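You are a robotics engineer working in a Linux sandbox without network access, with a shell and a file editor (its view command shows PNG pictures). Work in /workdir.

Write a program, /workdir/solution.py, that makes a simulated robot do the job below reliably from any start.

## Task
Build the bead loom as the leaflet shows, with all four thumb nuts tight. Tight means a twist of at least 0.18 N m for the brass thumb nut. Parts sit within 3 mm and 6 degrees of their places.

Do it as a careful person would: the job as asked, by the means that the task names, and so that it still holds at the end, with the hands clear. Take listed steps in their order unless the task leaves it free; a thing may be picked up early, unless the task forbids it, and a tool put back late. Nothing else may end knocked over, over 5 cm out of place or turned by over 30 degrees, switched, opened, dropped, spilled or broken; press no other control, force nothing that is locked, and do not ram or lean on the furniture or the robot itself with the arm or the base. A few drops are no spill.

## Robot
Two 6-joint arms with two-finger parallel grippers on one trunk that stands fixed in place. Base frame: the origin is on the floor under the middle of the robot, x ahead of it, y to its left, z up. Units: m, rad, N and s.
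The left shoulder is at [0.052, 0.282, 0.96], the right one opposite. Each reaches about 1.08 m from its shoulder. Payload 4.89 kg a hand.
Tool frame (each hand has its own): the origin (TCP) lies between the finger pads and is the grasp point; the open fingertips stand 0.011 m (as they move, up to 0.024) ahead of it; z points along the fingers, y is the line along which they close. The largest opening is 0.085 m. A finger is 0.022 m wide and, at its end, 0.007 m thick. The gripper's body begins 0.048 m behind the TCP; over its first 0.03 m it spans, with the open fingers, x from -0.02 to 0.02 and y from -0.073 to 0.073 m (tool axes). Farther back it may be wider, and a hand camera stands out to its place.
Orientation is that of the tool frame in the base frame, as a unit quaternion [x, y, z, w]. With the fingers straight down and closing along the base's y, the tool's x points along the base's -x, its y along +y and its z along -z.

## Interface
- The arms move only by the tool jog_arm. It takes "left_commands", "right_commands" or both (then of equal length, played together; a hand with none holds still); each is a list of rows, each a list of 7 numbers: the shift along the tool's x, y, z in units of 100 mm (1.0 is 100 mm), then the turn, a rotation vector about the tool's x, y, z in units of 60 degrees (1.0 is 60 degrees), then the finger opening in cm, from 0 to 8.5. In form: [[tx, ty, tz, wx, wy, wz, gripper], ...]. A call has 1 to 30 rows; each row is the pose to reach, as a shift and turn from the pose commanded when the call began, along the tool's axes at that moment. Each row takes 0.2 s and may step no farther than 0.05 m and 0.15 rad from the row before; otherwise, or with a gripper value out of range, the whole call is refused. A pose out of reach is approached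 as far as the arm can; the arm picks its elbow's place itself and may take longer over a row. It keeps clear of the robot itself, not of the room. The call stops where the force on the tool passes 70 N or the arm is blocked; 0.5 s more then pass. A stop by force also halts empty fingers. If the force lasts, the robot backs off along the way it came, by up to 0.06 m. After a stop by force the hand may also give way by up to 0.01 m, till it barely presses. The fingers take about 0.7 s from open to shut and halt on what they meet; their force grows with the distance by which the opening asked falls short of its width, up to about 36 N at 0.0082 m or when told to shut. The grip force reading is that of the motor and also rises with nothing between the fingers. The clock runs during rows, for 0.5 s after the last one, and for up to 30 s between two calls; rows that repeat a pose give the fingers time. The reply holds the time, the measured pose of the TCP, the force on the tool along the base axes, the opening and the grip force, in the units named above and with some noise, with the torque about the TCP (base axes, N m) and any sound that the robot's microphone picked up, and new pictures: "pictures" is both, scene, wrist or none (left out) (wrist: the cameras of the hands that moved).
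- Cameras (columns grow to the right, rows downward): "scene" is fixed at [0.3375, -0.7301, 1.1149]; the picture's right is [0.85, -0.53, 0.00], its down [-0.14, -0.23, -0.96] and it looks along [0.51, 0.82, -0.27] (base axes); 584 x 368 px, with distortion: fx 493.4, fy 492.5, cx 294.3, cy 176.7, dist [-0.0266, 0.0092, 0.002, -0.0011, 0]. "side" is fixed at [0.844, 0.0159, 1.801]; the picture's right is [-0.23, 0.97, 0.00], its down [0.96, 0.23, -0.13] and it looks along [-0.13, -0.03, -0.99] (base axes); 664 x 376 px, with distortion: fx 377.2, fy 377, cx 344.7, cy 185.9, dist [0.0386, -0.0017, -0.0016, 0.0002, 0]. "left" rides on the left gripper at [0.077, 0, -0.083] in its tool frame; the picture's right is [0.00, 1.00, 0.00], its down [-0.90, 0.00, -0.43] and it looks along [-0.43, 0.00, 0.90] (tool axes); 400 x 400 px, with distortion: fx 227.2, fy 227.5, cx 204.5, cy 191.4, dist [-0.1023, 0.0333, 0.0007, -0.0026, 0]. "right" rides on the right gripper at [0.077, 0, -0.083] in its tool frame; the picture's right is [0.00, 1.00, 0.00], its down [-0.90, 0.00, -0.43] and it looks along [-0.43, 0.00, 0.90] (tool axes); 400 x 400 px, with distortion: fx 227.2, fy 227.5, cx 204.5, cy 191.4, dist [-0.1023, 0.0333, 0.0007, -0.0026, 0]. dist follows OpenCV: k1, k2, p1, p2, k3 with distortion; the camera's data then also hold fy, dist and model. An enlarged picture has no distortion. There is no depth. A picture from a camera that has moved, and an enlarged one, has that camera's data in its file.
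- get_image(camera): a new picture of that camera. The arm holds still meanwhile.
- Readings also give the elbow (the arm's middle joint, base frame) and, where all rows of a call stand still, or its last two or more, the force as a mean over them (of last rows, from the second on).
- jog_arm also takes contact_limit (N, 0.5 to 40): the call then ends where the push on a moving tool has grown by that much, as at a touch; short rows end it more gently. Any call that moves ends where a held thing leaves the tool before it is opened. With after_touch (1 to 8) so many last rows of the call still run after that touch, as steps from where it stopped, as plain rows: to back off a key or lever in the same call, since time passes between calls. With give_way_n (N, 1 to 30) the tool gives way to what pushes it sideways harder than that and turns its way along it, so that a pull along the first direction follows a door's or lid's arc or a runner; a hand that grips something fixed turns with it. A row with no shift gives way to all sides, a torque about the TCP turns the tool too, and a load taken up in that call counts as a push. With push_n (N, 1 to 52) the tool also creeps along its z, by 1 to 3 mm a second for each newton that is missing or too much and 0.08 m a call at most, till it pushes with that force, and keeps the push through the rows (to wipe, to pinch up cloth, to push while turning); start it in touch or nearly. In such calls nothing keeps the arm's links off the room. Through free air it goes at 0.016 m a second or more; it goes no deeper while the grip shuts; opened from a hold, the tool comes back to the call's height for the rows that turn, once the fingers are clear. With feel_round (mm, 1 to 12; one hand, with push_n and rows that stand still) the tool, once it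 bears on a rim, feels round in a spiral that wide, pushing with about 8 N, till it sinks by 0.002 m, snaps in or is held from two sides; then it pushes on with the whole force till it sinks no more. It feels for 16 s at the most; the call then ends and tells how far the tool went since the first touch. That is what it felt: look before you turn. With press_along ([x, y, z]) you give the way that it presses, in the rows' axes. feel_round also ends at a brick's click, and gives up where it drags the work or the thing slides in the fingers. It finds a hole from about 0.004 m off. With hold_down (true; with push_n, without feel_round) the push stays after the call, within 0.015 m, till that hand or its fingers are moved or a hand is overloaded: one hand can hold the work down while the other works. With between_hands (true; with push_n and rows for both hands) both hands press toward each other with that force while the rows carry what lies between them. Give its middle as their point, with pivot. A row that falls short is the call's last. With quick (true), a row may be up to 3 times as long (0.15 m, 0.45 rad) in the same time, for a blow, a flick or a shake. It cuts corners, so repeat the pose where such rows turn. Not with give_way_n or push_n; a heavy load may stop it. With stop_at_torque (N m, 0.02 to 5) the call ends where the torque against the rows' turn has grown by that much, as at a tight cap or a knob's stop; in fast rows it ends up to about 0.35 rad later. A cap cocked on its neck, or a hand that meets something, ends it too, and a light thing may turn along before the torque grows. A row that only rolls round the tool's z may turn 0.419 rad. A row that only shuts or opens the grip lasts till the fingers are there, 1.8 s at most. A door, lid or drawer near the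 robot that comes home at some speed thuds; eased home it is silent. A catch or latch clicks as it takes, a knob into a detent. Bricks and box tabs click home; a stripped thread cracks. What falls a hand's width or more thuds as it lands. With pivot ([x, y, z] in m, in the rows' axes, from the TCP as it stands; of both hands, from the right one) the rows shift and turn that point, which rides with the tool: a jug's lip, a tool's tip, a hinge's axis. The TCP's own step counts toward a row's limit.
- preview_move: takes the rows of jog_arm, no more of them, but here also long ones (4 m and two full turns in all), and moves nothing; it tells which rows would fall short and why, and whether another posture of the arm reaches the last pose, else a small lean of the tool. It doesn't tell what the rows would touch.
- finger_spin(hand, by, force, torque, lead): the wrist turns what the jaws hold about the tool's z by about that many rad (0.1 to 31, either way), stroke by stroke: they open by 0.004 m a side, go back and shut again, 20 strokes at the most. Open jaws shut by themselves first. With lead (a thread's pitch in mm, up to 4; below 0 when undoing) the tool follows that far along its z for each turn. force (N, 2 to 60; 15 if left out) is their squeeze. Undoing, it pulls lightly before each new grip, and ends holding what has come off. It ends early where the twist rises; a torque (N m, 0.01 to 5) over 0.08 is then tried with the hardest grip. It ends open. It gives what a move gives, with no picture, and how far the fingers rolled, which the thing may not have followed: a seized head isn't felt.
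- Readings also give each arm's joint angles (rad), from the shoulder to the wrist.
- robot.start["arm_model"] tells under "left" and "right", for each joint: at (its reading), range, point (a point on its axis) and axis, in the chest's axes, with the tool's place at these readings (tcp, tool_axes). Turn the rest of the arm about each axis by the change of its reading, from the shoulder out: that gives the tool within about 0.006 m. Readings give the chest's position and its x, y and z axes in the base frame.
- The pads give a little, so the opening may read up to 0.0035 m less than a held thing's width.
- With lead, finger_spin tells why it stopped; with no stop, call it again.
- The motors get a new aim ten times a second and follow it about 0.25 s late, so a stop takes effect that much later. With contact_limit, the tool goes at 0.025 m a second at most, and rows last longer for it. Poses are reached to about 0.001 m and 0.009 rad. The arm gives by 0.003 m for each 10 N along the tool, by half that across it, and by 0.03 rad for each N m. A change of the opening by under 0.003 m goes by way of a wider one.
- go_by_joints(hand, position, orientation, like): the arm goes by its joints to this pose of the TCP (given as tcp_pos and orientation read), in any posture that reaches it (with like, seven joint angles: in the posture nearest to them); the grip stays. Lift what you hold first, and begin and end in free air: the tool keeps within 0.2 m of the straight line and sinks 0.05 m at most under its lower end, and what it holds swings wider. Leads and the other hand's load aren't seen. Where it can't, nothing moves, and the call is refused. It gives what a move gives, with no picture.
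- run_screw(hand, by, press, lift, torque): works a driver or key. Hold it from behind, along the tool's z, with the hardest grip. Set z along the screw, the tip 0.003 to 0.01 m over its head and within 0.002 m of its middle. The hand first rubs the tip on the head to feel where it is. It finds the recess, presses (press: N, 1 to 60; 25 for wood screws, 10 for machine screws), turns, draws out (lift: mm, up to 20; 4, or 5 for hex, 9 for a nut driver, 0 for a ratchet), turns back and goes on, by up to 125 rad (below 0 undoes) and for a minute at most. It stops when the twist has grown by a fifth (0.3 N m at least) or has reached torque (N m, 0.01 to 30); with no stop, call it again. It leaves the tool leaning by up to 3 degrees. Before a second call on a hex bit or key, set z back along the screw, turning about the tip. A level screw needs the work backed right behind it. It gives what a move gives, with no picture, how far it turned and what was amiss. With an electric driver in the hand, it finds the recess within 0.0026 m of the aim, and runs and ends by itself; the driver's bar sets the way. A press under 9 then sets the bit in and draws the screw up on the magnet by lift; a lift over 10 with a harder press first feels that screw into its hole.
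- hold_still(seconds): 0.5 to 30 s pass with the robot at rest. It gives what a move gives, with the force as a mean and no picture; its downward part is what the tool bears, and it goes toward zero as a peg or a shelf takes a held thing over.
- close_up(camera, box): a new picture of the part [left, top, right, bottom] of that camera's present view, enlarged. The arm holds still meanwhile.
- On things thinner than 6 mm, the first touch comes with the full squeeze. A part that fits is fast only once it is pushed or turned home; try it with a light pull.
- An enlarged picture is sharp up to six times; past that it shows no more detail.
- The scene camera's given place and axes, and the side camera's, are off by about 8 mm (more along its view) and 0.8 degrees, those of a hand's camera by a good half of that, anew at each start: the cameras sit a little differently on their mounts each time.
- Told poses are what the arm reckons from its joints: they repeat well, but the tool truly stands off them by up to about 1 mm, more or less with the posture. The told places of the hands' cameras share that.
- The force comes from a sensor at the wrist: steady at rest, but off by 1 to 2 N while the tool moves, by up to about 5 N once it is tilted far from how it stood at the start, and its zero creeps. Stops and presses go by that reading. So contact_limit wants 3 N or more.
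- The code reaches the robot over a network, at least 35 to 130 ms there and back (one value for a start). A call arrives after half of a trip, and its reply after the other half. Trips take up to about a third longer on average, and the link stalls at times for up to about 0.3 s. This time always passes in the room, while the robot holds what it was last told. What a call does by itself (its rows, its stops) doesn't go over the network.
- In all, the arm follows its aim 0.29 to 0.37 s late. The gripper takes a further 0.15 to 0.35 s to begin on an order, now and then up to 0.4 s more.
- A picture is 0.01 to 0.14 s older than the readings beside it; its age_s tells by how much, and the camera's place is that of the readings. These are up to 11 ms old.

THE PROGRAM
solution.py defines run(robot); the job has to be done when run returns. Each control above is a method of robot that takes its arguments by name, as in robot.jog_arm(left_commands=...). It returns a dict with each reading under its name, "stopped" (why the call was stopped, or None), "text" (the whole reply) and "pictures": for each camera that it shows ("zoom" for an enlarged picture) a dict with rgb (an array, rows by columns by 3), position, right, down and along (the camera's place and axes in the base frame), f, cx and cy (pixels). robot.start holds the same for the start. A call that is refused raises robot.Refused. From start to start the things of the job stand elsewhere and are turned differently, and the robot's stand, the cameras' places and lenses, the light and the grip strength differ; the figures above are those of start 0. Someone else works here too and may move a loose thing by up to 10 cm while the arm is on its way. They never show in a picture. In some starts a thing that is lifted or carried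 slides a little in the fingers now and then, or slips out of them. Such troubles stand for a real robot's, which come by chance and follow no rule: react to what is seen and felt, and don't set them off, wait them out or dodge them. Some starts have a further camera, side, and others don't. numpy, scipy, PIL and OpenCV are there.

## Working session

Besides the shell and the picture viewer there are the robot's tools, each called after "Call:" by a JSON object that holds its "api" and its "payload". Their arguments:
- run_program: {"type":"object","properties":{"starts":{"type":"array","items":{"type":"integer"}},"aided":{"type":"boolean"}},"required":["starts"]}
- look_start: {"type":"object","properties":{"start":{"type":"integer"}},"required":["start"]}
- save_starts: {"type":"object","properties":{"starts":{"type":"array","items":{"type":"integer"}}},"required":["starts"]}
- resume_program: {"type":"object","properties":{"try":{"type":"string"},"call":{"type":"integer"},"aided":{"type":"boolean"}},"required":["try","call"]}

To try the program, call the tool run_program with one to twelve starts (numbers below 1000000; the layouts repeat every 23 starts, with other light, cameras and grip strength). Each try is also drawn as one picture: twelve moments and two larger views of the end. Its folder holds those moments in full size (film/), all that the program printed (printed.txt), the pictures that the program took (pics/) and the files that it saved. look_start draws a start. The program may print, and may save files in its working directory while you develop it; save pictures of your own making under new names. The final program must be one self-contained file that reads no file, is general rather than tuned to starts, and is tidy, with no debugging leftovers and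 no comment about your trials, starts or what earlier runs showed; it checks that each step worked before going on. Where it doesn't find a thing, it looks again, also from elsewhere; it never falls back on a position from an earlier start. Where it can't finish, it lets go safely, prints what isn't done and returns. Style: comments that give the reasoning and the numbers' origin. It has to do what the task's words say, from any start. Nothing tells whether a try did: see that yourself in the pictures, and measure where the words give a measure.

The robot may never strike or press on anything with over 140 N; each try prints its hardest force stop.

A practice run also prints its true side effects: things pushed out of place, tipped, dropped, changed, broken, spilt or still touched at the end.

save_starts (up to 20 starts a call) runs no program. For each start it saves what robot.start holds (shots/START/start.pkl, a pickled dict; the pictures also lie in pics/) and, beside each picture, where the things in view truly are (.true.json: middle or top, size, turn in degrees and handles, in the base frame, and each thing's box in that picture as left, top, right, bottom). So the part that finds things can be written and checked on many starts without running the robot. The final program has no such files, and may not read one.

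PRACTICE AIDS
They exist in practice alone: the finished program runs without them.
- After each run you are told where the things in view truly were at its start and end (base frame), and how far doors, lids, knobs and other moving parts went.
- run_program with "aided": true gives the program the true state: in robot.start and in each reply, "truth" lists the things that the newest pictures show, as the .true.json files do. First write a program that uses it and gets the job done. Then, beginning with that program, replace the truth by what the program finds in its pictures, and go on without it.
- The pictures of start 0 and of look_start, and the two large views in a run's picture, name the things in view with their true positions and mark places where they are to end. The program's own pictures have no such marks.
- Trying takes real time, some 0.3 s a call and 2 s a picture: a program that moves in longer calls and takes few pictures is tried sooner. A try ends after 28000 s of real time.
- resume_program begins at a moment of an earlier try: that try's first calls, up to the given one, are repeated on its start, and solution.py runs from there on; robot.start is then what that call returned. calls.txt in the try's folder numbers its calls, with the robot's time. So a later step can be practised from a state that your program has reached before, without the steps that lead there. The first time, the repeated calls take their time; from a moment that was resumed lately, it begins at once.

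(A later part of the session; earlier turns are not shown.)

View /workdir/runs/002_start0/pics/001_zoom.png

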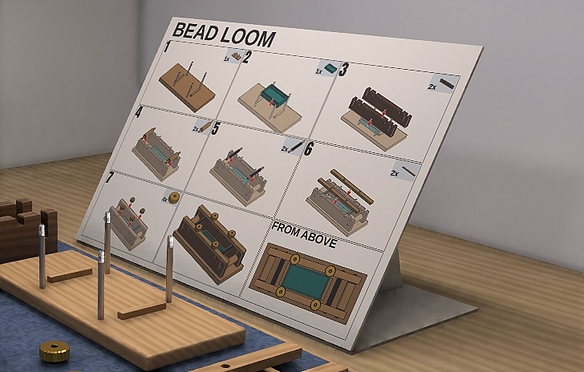

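View /workdir/runs/002_start0/pics/007_zoom.png

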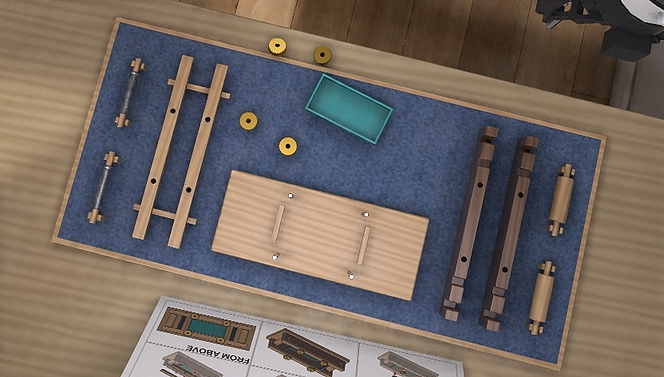

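View /workdir/runs/002_start0/pics/008_zoom.png

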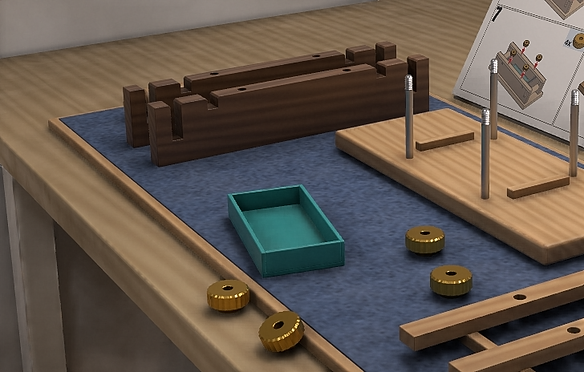

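View /workdir/runs/002_start0/pics/009_zoom.png

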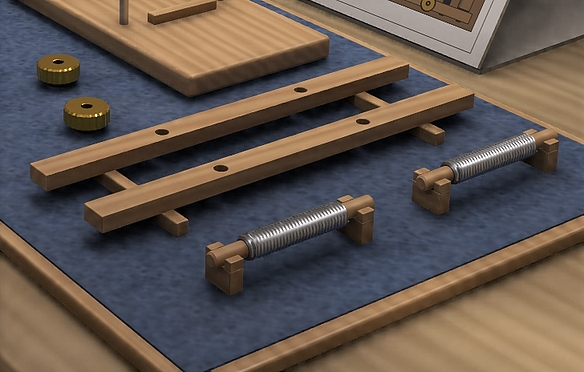

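View /workdir/runs/002_start0/film.png

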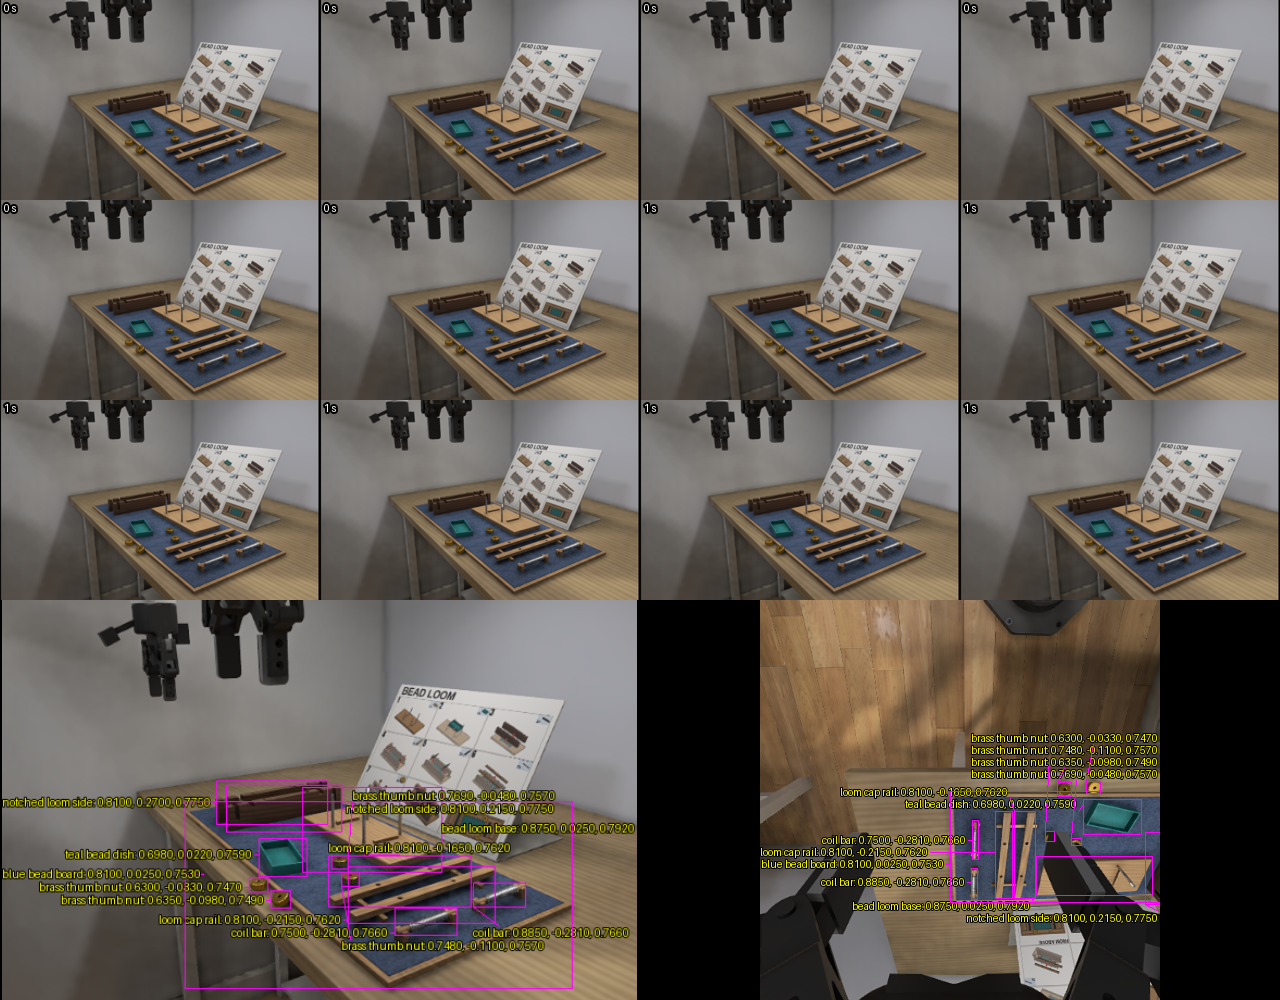

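```bash
cd /workdir; mkdir -p dev; cat > dev/layouts.py <<'EOF'
import json,glob,pickle,numpy as np
from PIL import Image
for s in range(20):
    st=pickle.load(open(f'shots/{s}/start.pkl','rb'))
    T={}
    for f in glob.glob(f'shots/{s}/pics/*.true.json'):
        for t in json.load(open(f))['things']:
            T[(t['name'],tuple(t['centre']))]=t
    print('== start',s,list(st['pictures']),st['left_tcp_pos'],st['right_tcp_pos'],st['chest position'])
    for k in sorted(T):
        t=T[k]; print('   ',t['name'],t['centre'],t['size'],t['yaw'],t['tilt'],t['foot_top_z'])
EOF
python3 dev/layouts.py > dev/layouts.txt; head -110 dev/layouts.txt; grep -E '==|base|board' dev/layouts.txt
python3 - <<'EOF'
from PIL import Image
import os
ims=[Image.open(f'/workdir/shots/{s}/pics/000_side.png') for s in range(20)]
W=Image.new('RGB',(4*480,5*272))
for i,im in enumerate(ims): W.paste(im.resize((480,272)),((i%4)*480,(i//4)*272))
W.save('/workdir/dev/sides.png')
ims=[Image.open(f'/workdir/shots/{s}/pics/000_scene.png') for s in range(20)]
W=Image.new('RGB',(4*480,5*300))
for i,im in enumerate(ims): W.paste(im.resize((480,300)),((i%4)*480,(i//4)*300))
W.save('/workdir/dev/scenes.png')
EOF
```

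```text
== start 0 ['scene', 'right', 'left', 'side'] [0.5865, 0.2534, 1.023] [0.5117, -0.3081, 1.0912] [-0.0, 0.0001, 0.9603]
    bead loom base [0.875, 0.025, 0.792] [0.28, 0.114, 0.083] -90.0 0 [0.75, 0.833]
    blue bead board [0.81, 0.025, 0.753] [0.72, 0.33, 0.027] -90.0 0 [0.74, 0.767]
    brass thumb nut [0.63, -0.033, 0.747] [0.026, 0.026, 0.014] 70.0 0 [0.74, 0.754]
    brass thumb nut [0.635, -0.098, 0.749] [0.026, 0.026, 0.014] -35.0 22 [0.736, 0.763]
    brass thumb nut [0.748, -0.11, 0.757] [0.026, 0.026, 0.014] 47.0 0 [0.75, 0.764]
    brass thumb nut [0.769, -0.048, 0.757] [0.026, 0.026, 0.014] -61.0 0 [0.75, 0.764]
    coil bar [0.75, -0.281, 0.766] [0.013, 0.1, 0.013] -90.0 15 [0.758, 0.774]
    coil bar [0.885, -0.281, 0.766] [0.013, 0.1, 0.013] -90.0 15 [0.758, 0.774]
    loom cap rail [0.81, -0.215, 0.762] [0.26, 0.016, 0.009] 0.0 0 [0.758, 0.767]
    loom cap rail [0.81, -0.165, 0.762] [0.26, 0.016, 0.009] 0.0 0 [0.758, 0.767]
    notched loom side [0.81, 0.215, 0.775] [0.26, 0.016, 0.05] 0.0 0 [0.75, 0.8]
    notched loom side [0.81, 0.27, 0.775] [0.26, 0.016, 0.05] 0.0 0 [0.75, 0.8]
    teal bead dish [0.698, 0.022, 0.759] [0.11, 0.056, 0.018] 77.0 0 [0.75, 0.768]
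    warp roller [0.75, 0.334, 0.766] [0.022, 0.1, 0.022] -90.0 15 [0.752, 0.779]
    warp roller [0.885, 0.334, 0.766] [0.022, 0.1, 0.022] -90.0 15 [0.752, 0.779]
== start 1 ['scene', 'right', 'left', 'side'] [0.572, 0.2566, 1.0741] [0.4771, -0.2936, 1.0962] [-0.0001, 0.0, 0.96]
    bead loom base [0.922, 0.031, 0.792] [0.28, 0.114, 0.083] -90.0 0 [0.75, 0.833]
    brass thumb nut [0.699, 0.122, 0.757] [0.026, 0.026, 0.014] 2.0 0 [0.75, 0.764]
    brass thumb nut [0.746, -0.114, 0.757] [0.026, 0.026, 0.014] -69.0 0 [0.75, 0.764]
    brass thumb nut [0.815, -0.119, 0.757] [0.026, 0.026, 0.014] 51.0 0 [0.75, 0.764]
    brass thumb nut [0.85, -0.315, 0.757] [0.026, 0.026, 0.014] -63.0 0 [0.75, 0.764]
    coil bar [0.798, -0.275, 0.766] [0.013, 0.1, 0.013] -90.0 15 [0.758, 0.774]
    coil bar [0.933, -0.275, 0.766] [0.013, 0.1, 0.013] -90.0 15 [0.758, 0.774]
    loom cap rail [0.858, -0.209, 0.762] [0.26, 0.016, 0.009] 0.0 0 [0.758, 0.767]
    loom cap rail [0.858, -0.159, 0.762] [0.26, 0.016, 0.009] 0.0 0 [0.758, 0.767]
    notched loom side [0.788, 0.293, 0.775] [0.26, 0.016, 0.05] -177.0 0 [0.75, 0.8]
    notched loom side [0.857, 0.221, 0.775] [0.26, 0.016, 0.05] 0.0 0 [0.75, 0.8]
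    teal bead dish [0.776, 0.038, 0.759] [0.11, 0.056, 0.018] 28.0 0 [0.75, 0.768]
    warp roller [0.797, 0.34, 0.766] [0.022, 0.1, 0.022] -90.0 15 [0.752, 0.779]
    warp roller [0.932, 0.34, 0.766] [0.022, 0.1, 0.022] -90.0 15 [0.752, 0.779]
== start 2 ['scene', 'right', 'left', 'side'] [0.2899, 0.7659, 1.0561] [0.5589, 0.0419, 1.0627] [-0.0001, 0.0001, 0.9601]
    bead loom base [0.672, 0.566, 0.792] [0.28, 0.114, 0.083] -45.0 0 [0.75, 0.833]
    brass thumb nut [0.467, 0.409, 0.747] [0.026, 0.026, 0.014] 28.0 0 [0.74, 0.754]
    brass thumb nut [0.573, 0.296, 0.747] [0.026, 0.026, 0.014] 41.0 0 [0.74, 0.754]
    brass thumb nut [0.669, 0.355, 0.757] [0.026, 0.026, 0.014] -149.0 0 [0.75, 0.764]
    brass thumb nut [0.799, 0.195, 0.757] [0.026, 0.026, 0.014] 78.0 0 [0.75, 0.764]
    coil bar [0.8, 0.261, 0.766] [0.013, 0.1, 0.013] -45.0 15 [0.758, 0.774]
    coil bar [0.895, 0.356, 0.766] [0.013, 0.1, 0.013] -45.0 15 [0.758, 0.774]
    loom cap rail [0.76, 0.385, 0.762] [0.26, 0.016, 0.009] 45.0 0 [0.758, 0.767]
    loom cap rail [0.795, 0.35, 0.762] [0.26, 0.016, 0.009] 45.0 0 [0.758, 0.767]
    notched loom side [0.387, 0.659, 0.775] [0.26, 0.016, 0.05] 45.0 0 [0.75, 0.8]
    notched loom side [0.491, 0.654, 0.775] [0.26, 0.016, 0.05] 45.0 0 [0.75, 0.8]
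    teal bead dish [0.52, 0.52, 0.759] [0.11, 0.056, 0.018] -45.0 0 [0.75, 0.768]
    warp roller [0.365, 0.696, 0.766] [0.022, 0.1, 0.022] -45.0 15 [0.752, 0.779]
    warp roller [0.46, 0.791, 0.766] [0.022, 0.1, 0.022] -45.0 15 [0.752, 0.779]
== start 3 ['scene', 'right', 'left', 'side'] [0.5367, 0.1635, 1.0881] [0.6329, -0.29, 0.9926] [0.0001, 0.0001, 0.96]
    bead loom base [0.875, 0.025, 0.792] [0.28, 0.114, 0.083] -90.0 0 [0.75, 0.833]
    blue bead board [0.81, 0.025, 0.753] [0.72, 0.33, 0.027] -90.0 0 [0.74, 0.767]
    brass thumb nut [0.613, -0.11, 0.747] [0.026, 0.026, 0.014] 49.0 0 [0.74, 0.754]
    brass thumb nut [0.619, -0.039, 0.747] [0.026, 0.026, 0.014] 55.0 0 [0.74, 0.754]
    brass thumb nut [0.623, -0.159, 0.747] [0.026, 0.026, 0.014] -83.0 0 [0.74, 0.754]
    brass thumb nut [0.766, 0.154, 0.757] [0.026, 0.026, 0.014] 133.0 0 [0.75, 0.764]
    coil bar [0.75, -0.281, 0.766] [0.013, 0.1, 0.013] -90.0 15 [0.758, 0.774]
    coil bar [0.885, -0.281, 0.766] [0.013, 0.1, 0.013] -90.0 15 [0.758, 0.774]
    loom cap rail [0.81, -0.215, 0.762] [0.26, 0.016, 0.009] 0.0 0 [0.758, 0.767]
    loom cap rail [0.81, -0.165, 0.762] [0.26, 0.016, 0.009] 0.0 0 [0.758, 0.767]
    notched loom side [0.81, 0.215, 0.775] [0.26, 0.016, 0.05] 0.0 0 [0.75, 0.8]
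    notched loom side [0.81, 0.27, 0.775] [0.26, 0.016, 0.05] 0.0 0 [0.75, 0.8]
    teal bead dish [0.677, 0.081, 0.759] [0.11, 0.056, 0.018] 168.0 0 [0.75, 0.768]
    warp roller [0.75, 0.334, 0.766] [0.022, 0.1, 0.022] -90.0 15 [0.752, 0.779]
    warp roller [0.885, 0.334, 0.766] [0.022, 0.1, 0.022] -90.0 15 [0.752, 0.779]
== start 4 ['scene', 'right', 'left', 'side'] [0.6463, 0.2327, 1.0607] [0.6185, -0.2622, 1.08] [-0.0001, -0.0, 0.9597]
    bead loom base [0.875, 0.125, 0.792] [0.28, 0.114, 0.083] -90.0 0 [0.75, 0.833]
    blue bead board [0.81, 0.125, 0.753] [0.72, 0.33, 0.027] -90.0 0 [0.74, 0.767]
    brass thumb nut [0.634, -0.101, 0.749] [0.026, 0.026, 0.014] 87.0 23 [0.736, 0.762]
    brass thumb nut [0.659, -0.013, 0.757] [0.026, 0.026, 0.014] -22.0 0 [0.75, 0.764]
    brass thumb nut [0.707, 0.035, 0.757] [0.026, 0.026, 0.014] -124.0 0 [0.75, 0.764]
    brass thumb nut [0.853, -0.269, 0.747] [0.026, 0.026, 0.014] -142.0 0 [0.74, 0.754]
    coil bar [0.75, -0.181, 0.766] [0.013, 0.1, 0.013] -90.0 15 [0.758, 0.774]
    coil bar [0.885, -0.181, 0.766] [0.013, 0.1, 0.013] -90.0 15 [0.758, 0.774]
    loom cap rail [0.81, -0.115, 0.762] [0.26, 0.016, 0.009] 0.0 0 [0.758, 0.767]
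    loom cap rail [0.81, -0.065, 0.762] [0.26, 0.016, 0.009] 0.0 0 [0.758, 0.767]
    notched loom side [0.777, 0.329, 0.775] [0.26, 0.016, 0.05] -177.0 0 [0.75, 0.8]
    notched loom side [0.81, 0.37, 0.775] [0.26, 0.016, 0.05] 0.0 0 [0.75, 0.8]
    teal bead dish [0.746, 0.229, 0.759] [0.11, 0.056, 0.018] -69.0 0 [0.75, 0.768]
    warp roller [0.75, 0.434, 0.766] [0.022, 0.1, 0.022] -90.0 15 [0.752, 0.779]
    warp roller [0.885, 0.434, 0.766] [0.022, 0.1, 0.022] -90.0 15 [0.752, 0.779]
== start 5 ['scene', 'right', 'left', 'side'] [0.5858, 0.3002, 1.0673] [0.5493, -0.2934, 1.0439] [0.0001, 0.0, 0.96]
    bead loom base [0.925, -0.025, 0.792] [0.28, 0.114, 0.083] -90.0 0 [0.75, 0.833]
    brass thumb nut [0.685, 0.135, 0.749] [0.026, 0.026, 0.014] -81.0 22 [0.737, 0.761]
    brass thumb nut [0.739, -0.371, 0.757] [0.026, 0.026, 0.014] 146.0 0 [0.75, 0.764]
    brass thumb nut [0.818, -0.096, 0.757] [0.026, 0.026, 0.014] 141.0 0 [0.75, 0.764]
    brass thumb nut [0.837, -0.039, 0.757] [0.026, 0.026, 0.014] -26.0 0 [0.75, 0.764]
    coil bar [0.8, -0.331, 0.766] [0.013, 0.1, 0.013] -90.0 15 [0.758, 0.774]
    coil bar [0.935, -0.331, 0.766] [0.013, 0.1, 0.013] -90.0 15 [0.758, 0.774]
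    loom cap rail [0.86, -0.265, 0.762] [0.26, 0.016, 0.009] 0.0 0 [0.758, 0.767]
    loom cap rail [0.86, -0.215, 0.762] [0.26, 0.016, 0.009] 0.0 0 [0.758, 0.767]
    notched loom side [0.86, 0.165, 0.775] [0.26, 0.016, 0.05] 0.0 0 [0.75, 0.8]
    notched loom side [0.913, 0.386, 0.748] [0.26, 0.016, 0.05] 173.0 90 [0.74, 0.756]
    teal bead dish [0.678, -0.109, 0.755] [0.11, 0.056, 0.018] -88.0 13 [0.74, 0.771]
    warp roller [0.8, 0.284, 0.766] [0.022, 0.1, 0.022] -90.0 15 [0.752, 0.779]
    warp roller [0.935, 0.284, 0.766] [0.022, 0.1, 0.022] -90.0 15 [0.752, 0.779]
== start 6 ['scene', 'right', 'left', 'side'] [0.6657, 0.2407, 0.9985] [0.6475, -0.2425, 1.0041] [0.0, 0.0, 0.96]
    bead loom base [0.875, 0.075, 0.792] [0.28, 0.114, 0.083] -90.0 0 [0.75, 0.833]
    blue bead board [0.81, 0.075, 0.753] [0.72, 0.33, 0.027] -90.0 0 [0.74, 0.767]
    brass thumb nut [0.628, -0.083, 0.747] [0.026, 0.026, 0.014] -165.0 0 [0.74, 0.754]
    brass thumb nut [0.662, 0.042, 0.757] [0.026, 0.026, 0.014] 22.0 0 [0.75, 0.764]
    brass thumb nut [0.668, 0.18, 0.757] [0.026, 0.026, 0.014] -20.0 0 [0.75, 0.764]
    brass thumb nut [0.768, -0.032, 0.757] [0.026, 0.026, 0.014] 97.0 0 [0.75, 0.764]
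    coil bar [0.75, -0.231, 0.766] [0.013, 0.1, 0.013] -90.0 15 [0.758, 0.774]
    coil bar [0.885, -0.231, 0.766] [0.013, 0.1, 0.013] -90.0 15 [0.758, 0.774]
    loom cap rail [0.81, -0.165, 0.762] [0.26, 0.016, 0.009] 0.0 0 [0.758, 0.767]
    loom cap rail [0.81, -0.115, 0.762] [0.26, 0.016, 0.009] 0.0 0 [0.758, 0.767]
    notched loom side [0.81, 0.265, 0.775] [0.26, 0.016, 0.05] 0.0 0 [0.75, 0.8]
    notched loom side [0.81, 0.32, 0.775] [0.26, 0.016, 0.05] 0.0 0 [0.75, 0.8]
    teal bead dish [0.751, 0.082, 0.759] [0.11, 0.056, 0.018] 87.0 0 [0.75, 0.768]
    warp roller [0.75, 0.384, 0.766] [0.022, 0.1, 0.022] -90.0 15 [0.752, 0.779]
    warp roller [0.885, 0.384, 0.766] [0.022, 0.1, 0.022] -90.0 15 [0.752, 0.779]
== start 7 ['scene', 'right', 'left', 'side'] [0.3019, 0.511, 1.0048] [0.6502, -0.3285, 0.9949] [0.0, -0.0001, 0.96]
== start 0 ['scene', 'right', 'left', 'side'] [0.5865, 0.2534, 1.023] [0.5117, -0.3081, 1.0912] [-0.0, 0.0001, 0.9603]
    bead loom base [0.875, 0.025, 0.792] [0.28, 0.114, 0.083] -90.0 0 [0.75, 0.833]
    blue bead board [0.81, 0.025, 0.753] [0.72, 0.33, 0.027] -90.0 0 [0.74, 0.767]
== start 1 ['scene', 'right', 'left', 'side'] [0.572, 0.2566, 1.0741] [0.4771, -0.2936, 1.0962] [-0.0001, 0.0, 0.96]
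    bead loom base [0.922, 0.031, 0.792] [0.28, 0.114, 0.083] -90.0 0 [0.75, 0.833]
== start 2 ['scene', 'right', 'left', 'side'] [0.2899, 0.7659, 1.0561] [0.5589, 0.0419, 1.0627] [-0.0001, 0.0001, 0.9601]
    bead loom base [0.672, 0.566, 0.792] [0.28, 0.114, 0.083] -45.0 0 [0.75, 0.833]
== start 3 ['scene', 'right', 'left', 'side'] [0.5367, 0.1635, 1.0881] [0.6329, -0.29, 0.9926] [0.0001, 0.0001, 0.96]
    bead loom base [0.875, 0.025, 0.792] [0.28, 0.114, 0.083] -90.0 0 [0.75, 0.833]
    blue bead board [0.81, 0.025, 0.753] [0.72, 0.33, 0.027] -90.0 0 [0.74, 0.767]
== start 4 ['scene', 'right', 'left', 'side'] [0.6463, 0.2327, 1.0607] [0.6185, -0.2622, 1.08] [-0.0001, -0.0, 0.9597]
    bead loom base [0.875, 0.125, 0.792] [0.28, 0.114, 0.083] -90.0 0 [0.75, 0.833]
    blue bead board [0.81, 0.125, 0.753] [0.72, 0.33, 0.027] -90.0 0 [0.74, 0.767]
== start 5 ['scene', 'right', 'left', 'side'] [0.5858, 0.3002, 1.0673] [0.5493, -0.2934, 1.0439] [0.0001, 0.0, 0.96]
    bead loom base [0.925, -0.025, 0.792] [0.28, 0.114, 0.083] -90.0 0 [0.75, 0.833]
== start 6 ['scene', 'right', 'left', 'side'] [0.6657, 0.2407, 0.9985] [0.6475, -0.2425, 1.0041] [0.0, 0.0, 0.96]
    bead loom base [0.875, 0.075, 0.792] [0.28, 0.114, 0.083] -90.0 0 [0.75, 0.833]
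    blue bead board [0.81, 0.075, 0.753] [0.72, 0.33, 0.027] -90.0 0 [0.74, 0.767]
== start 7 ['scene', 'right', 'left', 'side'] [0.3019, 0.511, 1.0048] [0.6502, -0.3285, 0.9949] [0.0, -0.0001, 0.96]
    bead loom base [0.925, 0.025, 0.792] [0.28, 0.114, 0.083] -90.0 0 [0.75, 0.833]
== start 8 ['scene', 'right', 'left', 'side'] [0.5259, 0.1944, 1.0495] [0.6168, -0.2094, 1.0455] [0.0, 0.0001, 0.96]
    bead loom base [0.875, 0.075, 0.792] [0.28, 0.114, 0.083] -90.0 0 [0.75, 0.833]
    blue bead board [0.81, 0.075, 0.753] [0.72, 0.33, 0.027] -90.0 0 [0.74, 0.767]
== start 9 ['scene', 'right', 'left', 'side'] [0.6782, 0.2796, 1.0704] [0.6095, -0.2748, 1.031] [-0.0, 0.0001, 0.9602]
    bead loom base [0.925, 0.075, 0.792] [0.28, 0.114, 0.083] -90.0 0 [0.75, 0.833]
    blue bead board [0.86, 0.075, 0.753] [0.72, 0.33, 0.027] -90.0 0 [0.74, 0.767]
== start 10 ['scene', 'right', 'left', 'side'] [0.5494, 0.1093, 1.003] [0.6256, -0.4299, 1.0387] [-0.0001, 0.0001, 0.96]
    bead loom base [0.925, -0.025, 0.792] [0.28, 0.114, 0.083] -90.0 0 [0.75, 0.833]
    blue bead board [0.86, -0.025, 0.753] [0.72, 0.33, 0.027] -90.0 0 [0.74, 0.767]
== start 11 ['scene', 'right', 'left', 'side'] [0.6263, 0.2985, 0.9951] [0.5924, -0.2267, 1.0205] [-0.0001, 0.0001, 0.96]
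    bead loom base [0.925, 0.075, 0.792] [0.28, 0.114, 0.083] -90.0 0 [0.75, 0.833]
    blue bead board [0.86, 0.075, 0.753] [0.72, 0.33, 0.027] -90.0 0 [0.74, 0.767]
== start 12 ['scene', 'right', 'left', 'side'] [0.6087, 0.3237, 1.0388] [0.6283, -0.1989, 1.0701] [-0.0001, 0.0001, 0.96]
    bead loom base [0.925, 0.025, 0.792] [0.28, 0.114, 0.083] -90.0 0 [0.75, 0.833]
== start 13 ['scene', 'right', 'left', 'side'] [0.6291, 0.3352, 1.0456] [0.5351, -0.1673, 1.0315] [0.0002, -0.0, 0.9599]
    bead loom base [0.906, 0.138, 0.792] [0.28, 0.114, 0.083] 92.0 0 [0.75, 0.833]
    blue bead board [0.86, 0.125, 0.753] [0.72, 0.33, 0.027] -90.0 0 [0.74, 0.767]
== start 14 ['scene', 'right', 'left', 'side'] [0.693, 0.314, 0.9986] [0.5066, -0.2396, 1.082] [-0.0001, 0.0, 0.9598]
    bead loom base [0.875, 0.125, 0.792] [0.28, 0.114, 0.083] -90.0 0 [0.75, 0.833]
    blue bead board [0.81, 0.125, 0.753] [0.72, 0.33, 0.027] -90.0 0 [0.74, 0.767]
== start 15 ['scene', 'right', 'left', 'side'] [0.607, 0.2018, 1.0249] [0.5596, -0.2201, 1.0788] [0.0, 0.0002, 0.9601]
    bead loom base [0.875, -0.025, 0.792] [0.28, 0.114, 0.083] -90.0 0 [0.75, 0.833]
    blue bead board [0.81, -0.025, 0.753] [0.72, 0.33, 0.027] -90.0 0 [0.74, 0.767]
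== start 16 ['scene', 'right', 'left', 'side'] [0.5492, 0.1122, 1.0878] [0.4945, -0.2638, 1.0855] [0.0, -0.0001, 0.9599]
    bead loom base [0.875, -0.025, 0.792] [0.28, 0.114, 0.083] -90.0 0 [0.75, 0.833]
== start 17 ['scene', 'right', 'left', 'side'] [0.5046, 0.2439, 1.0997] [0.62, -0.2086, 1.0567] [-0.0001, -0.0001, 0.96]
    bead loom base [0.875, 0.075, 0.792] [0.28, 0.114, 0.083] -90.0 0 [0.75, 0.833]
== start 18 ['scene', 'right', 'left', 'side'] [0.524, 0.1988, 1.0206] [0.7026, -0.2797, 1.0186] [0.0001, 0.0001, 0.96]
    bead loom base [0.875, 0.025, 0.792] [0.28, 0.114, 0.083] -90.0 0 [0.75, 0.833]
    blue bead board [0.81, 0.025, 0.753] [0.72, 0.33, 0.027] -90.0 0 [0.74, 0.767]
== start 19 ['scene', 'right', 'left', 'side'] [0.5546, 0.0808, 0.9929] [0.6755, -0.4008, 1.0279] [-0.0001, 0.0001, 0.9598]
    bead loom base [0.875, -0.025, 0.792] [0.28, 0.114, 0.083] -90.0 0 [0.75, 0.833]
    blue bead board [0.81, -0.025, 0.753] [0.72, 0.33, 0.027] -90.0 0 [0.74, 0.767]
```

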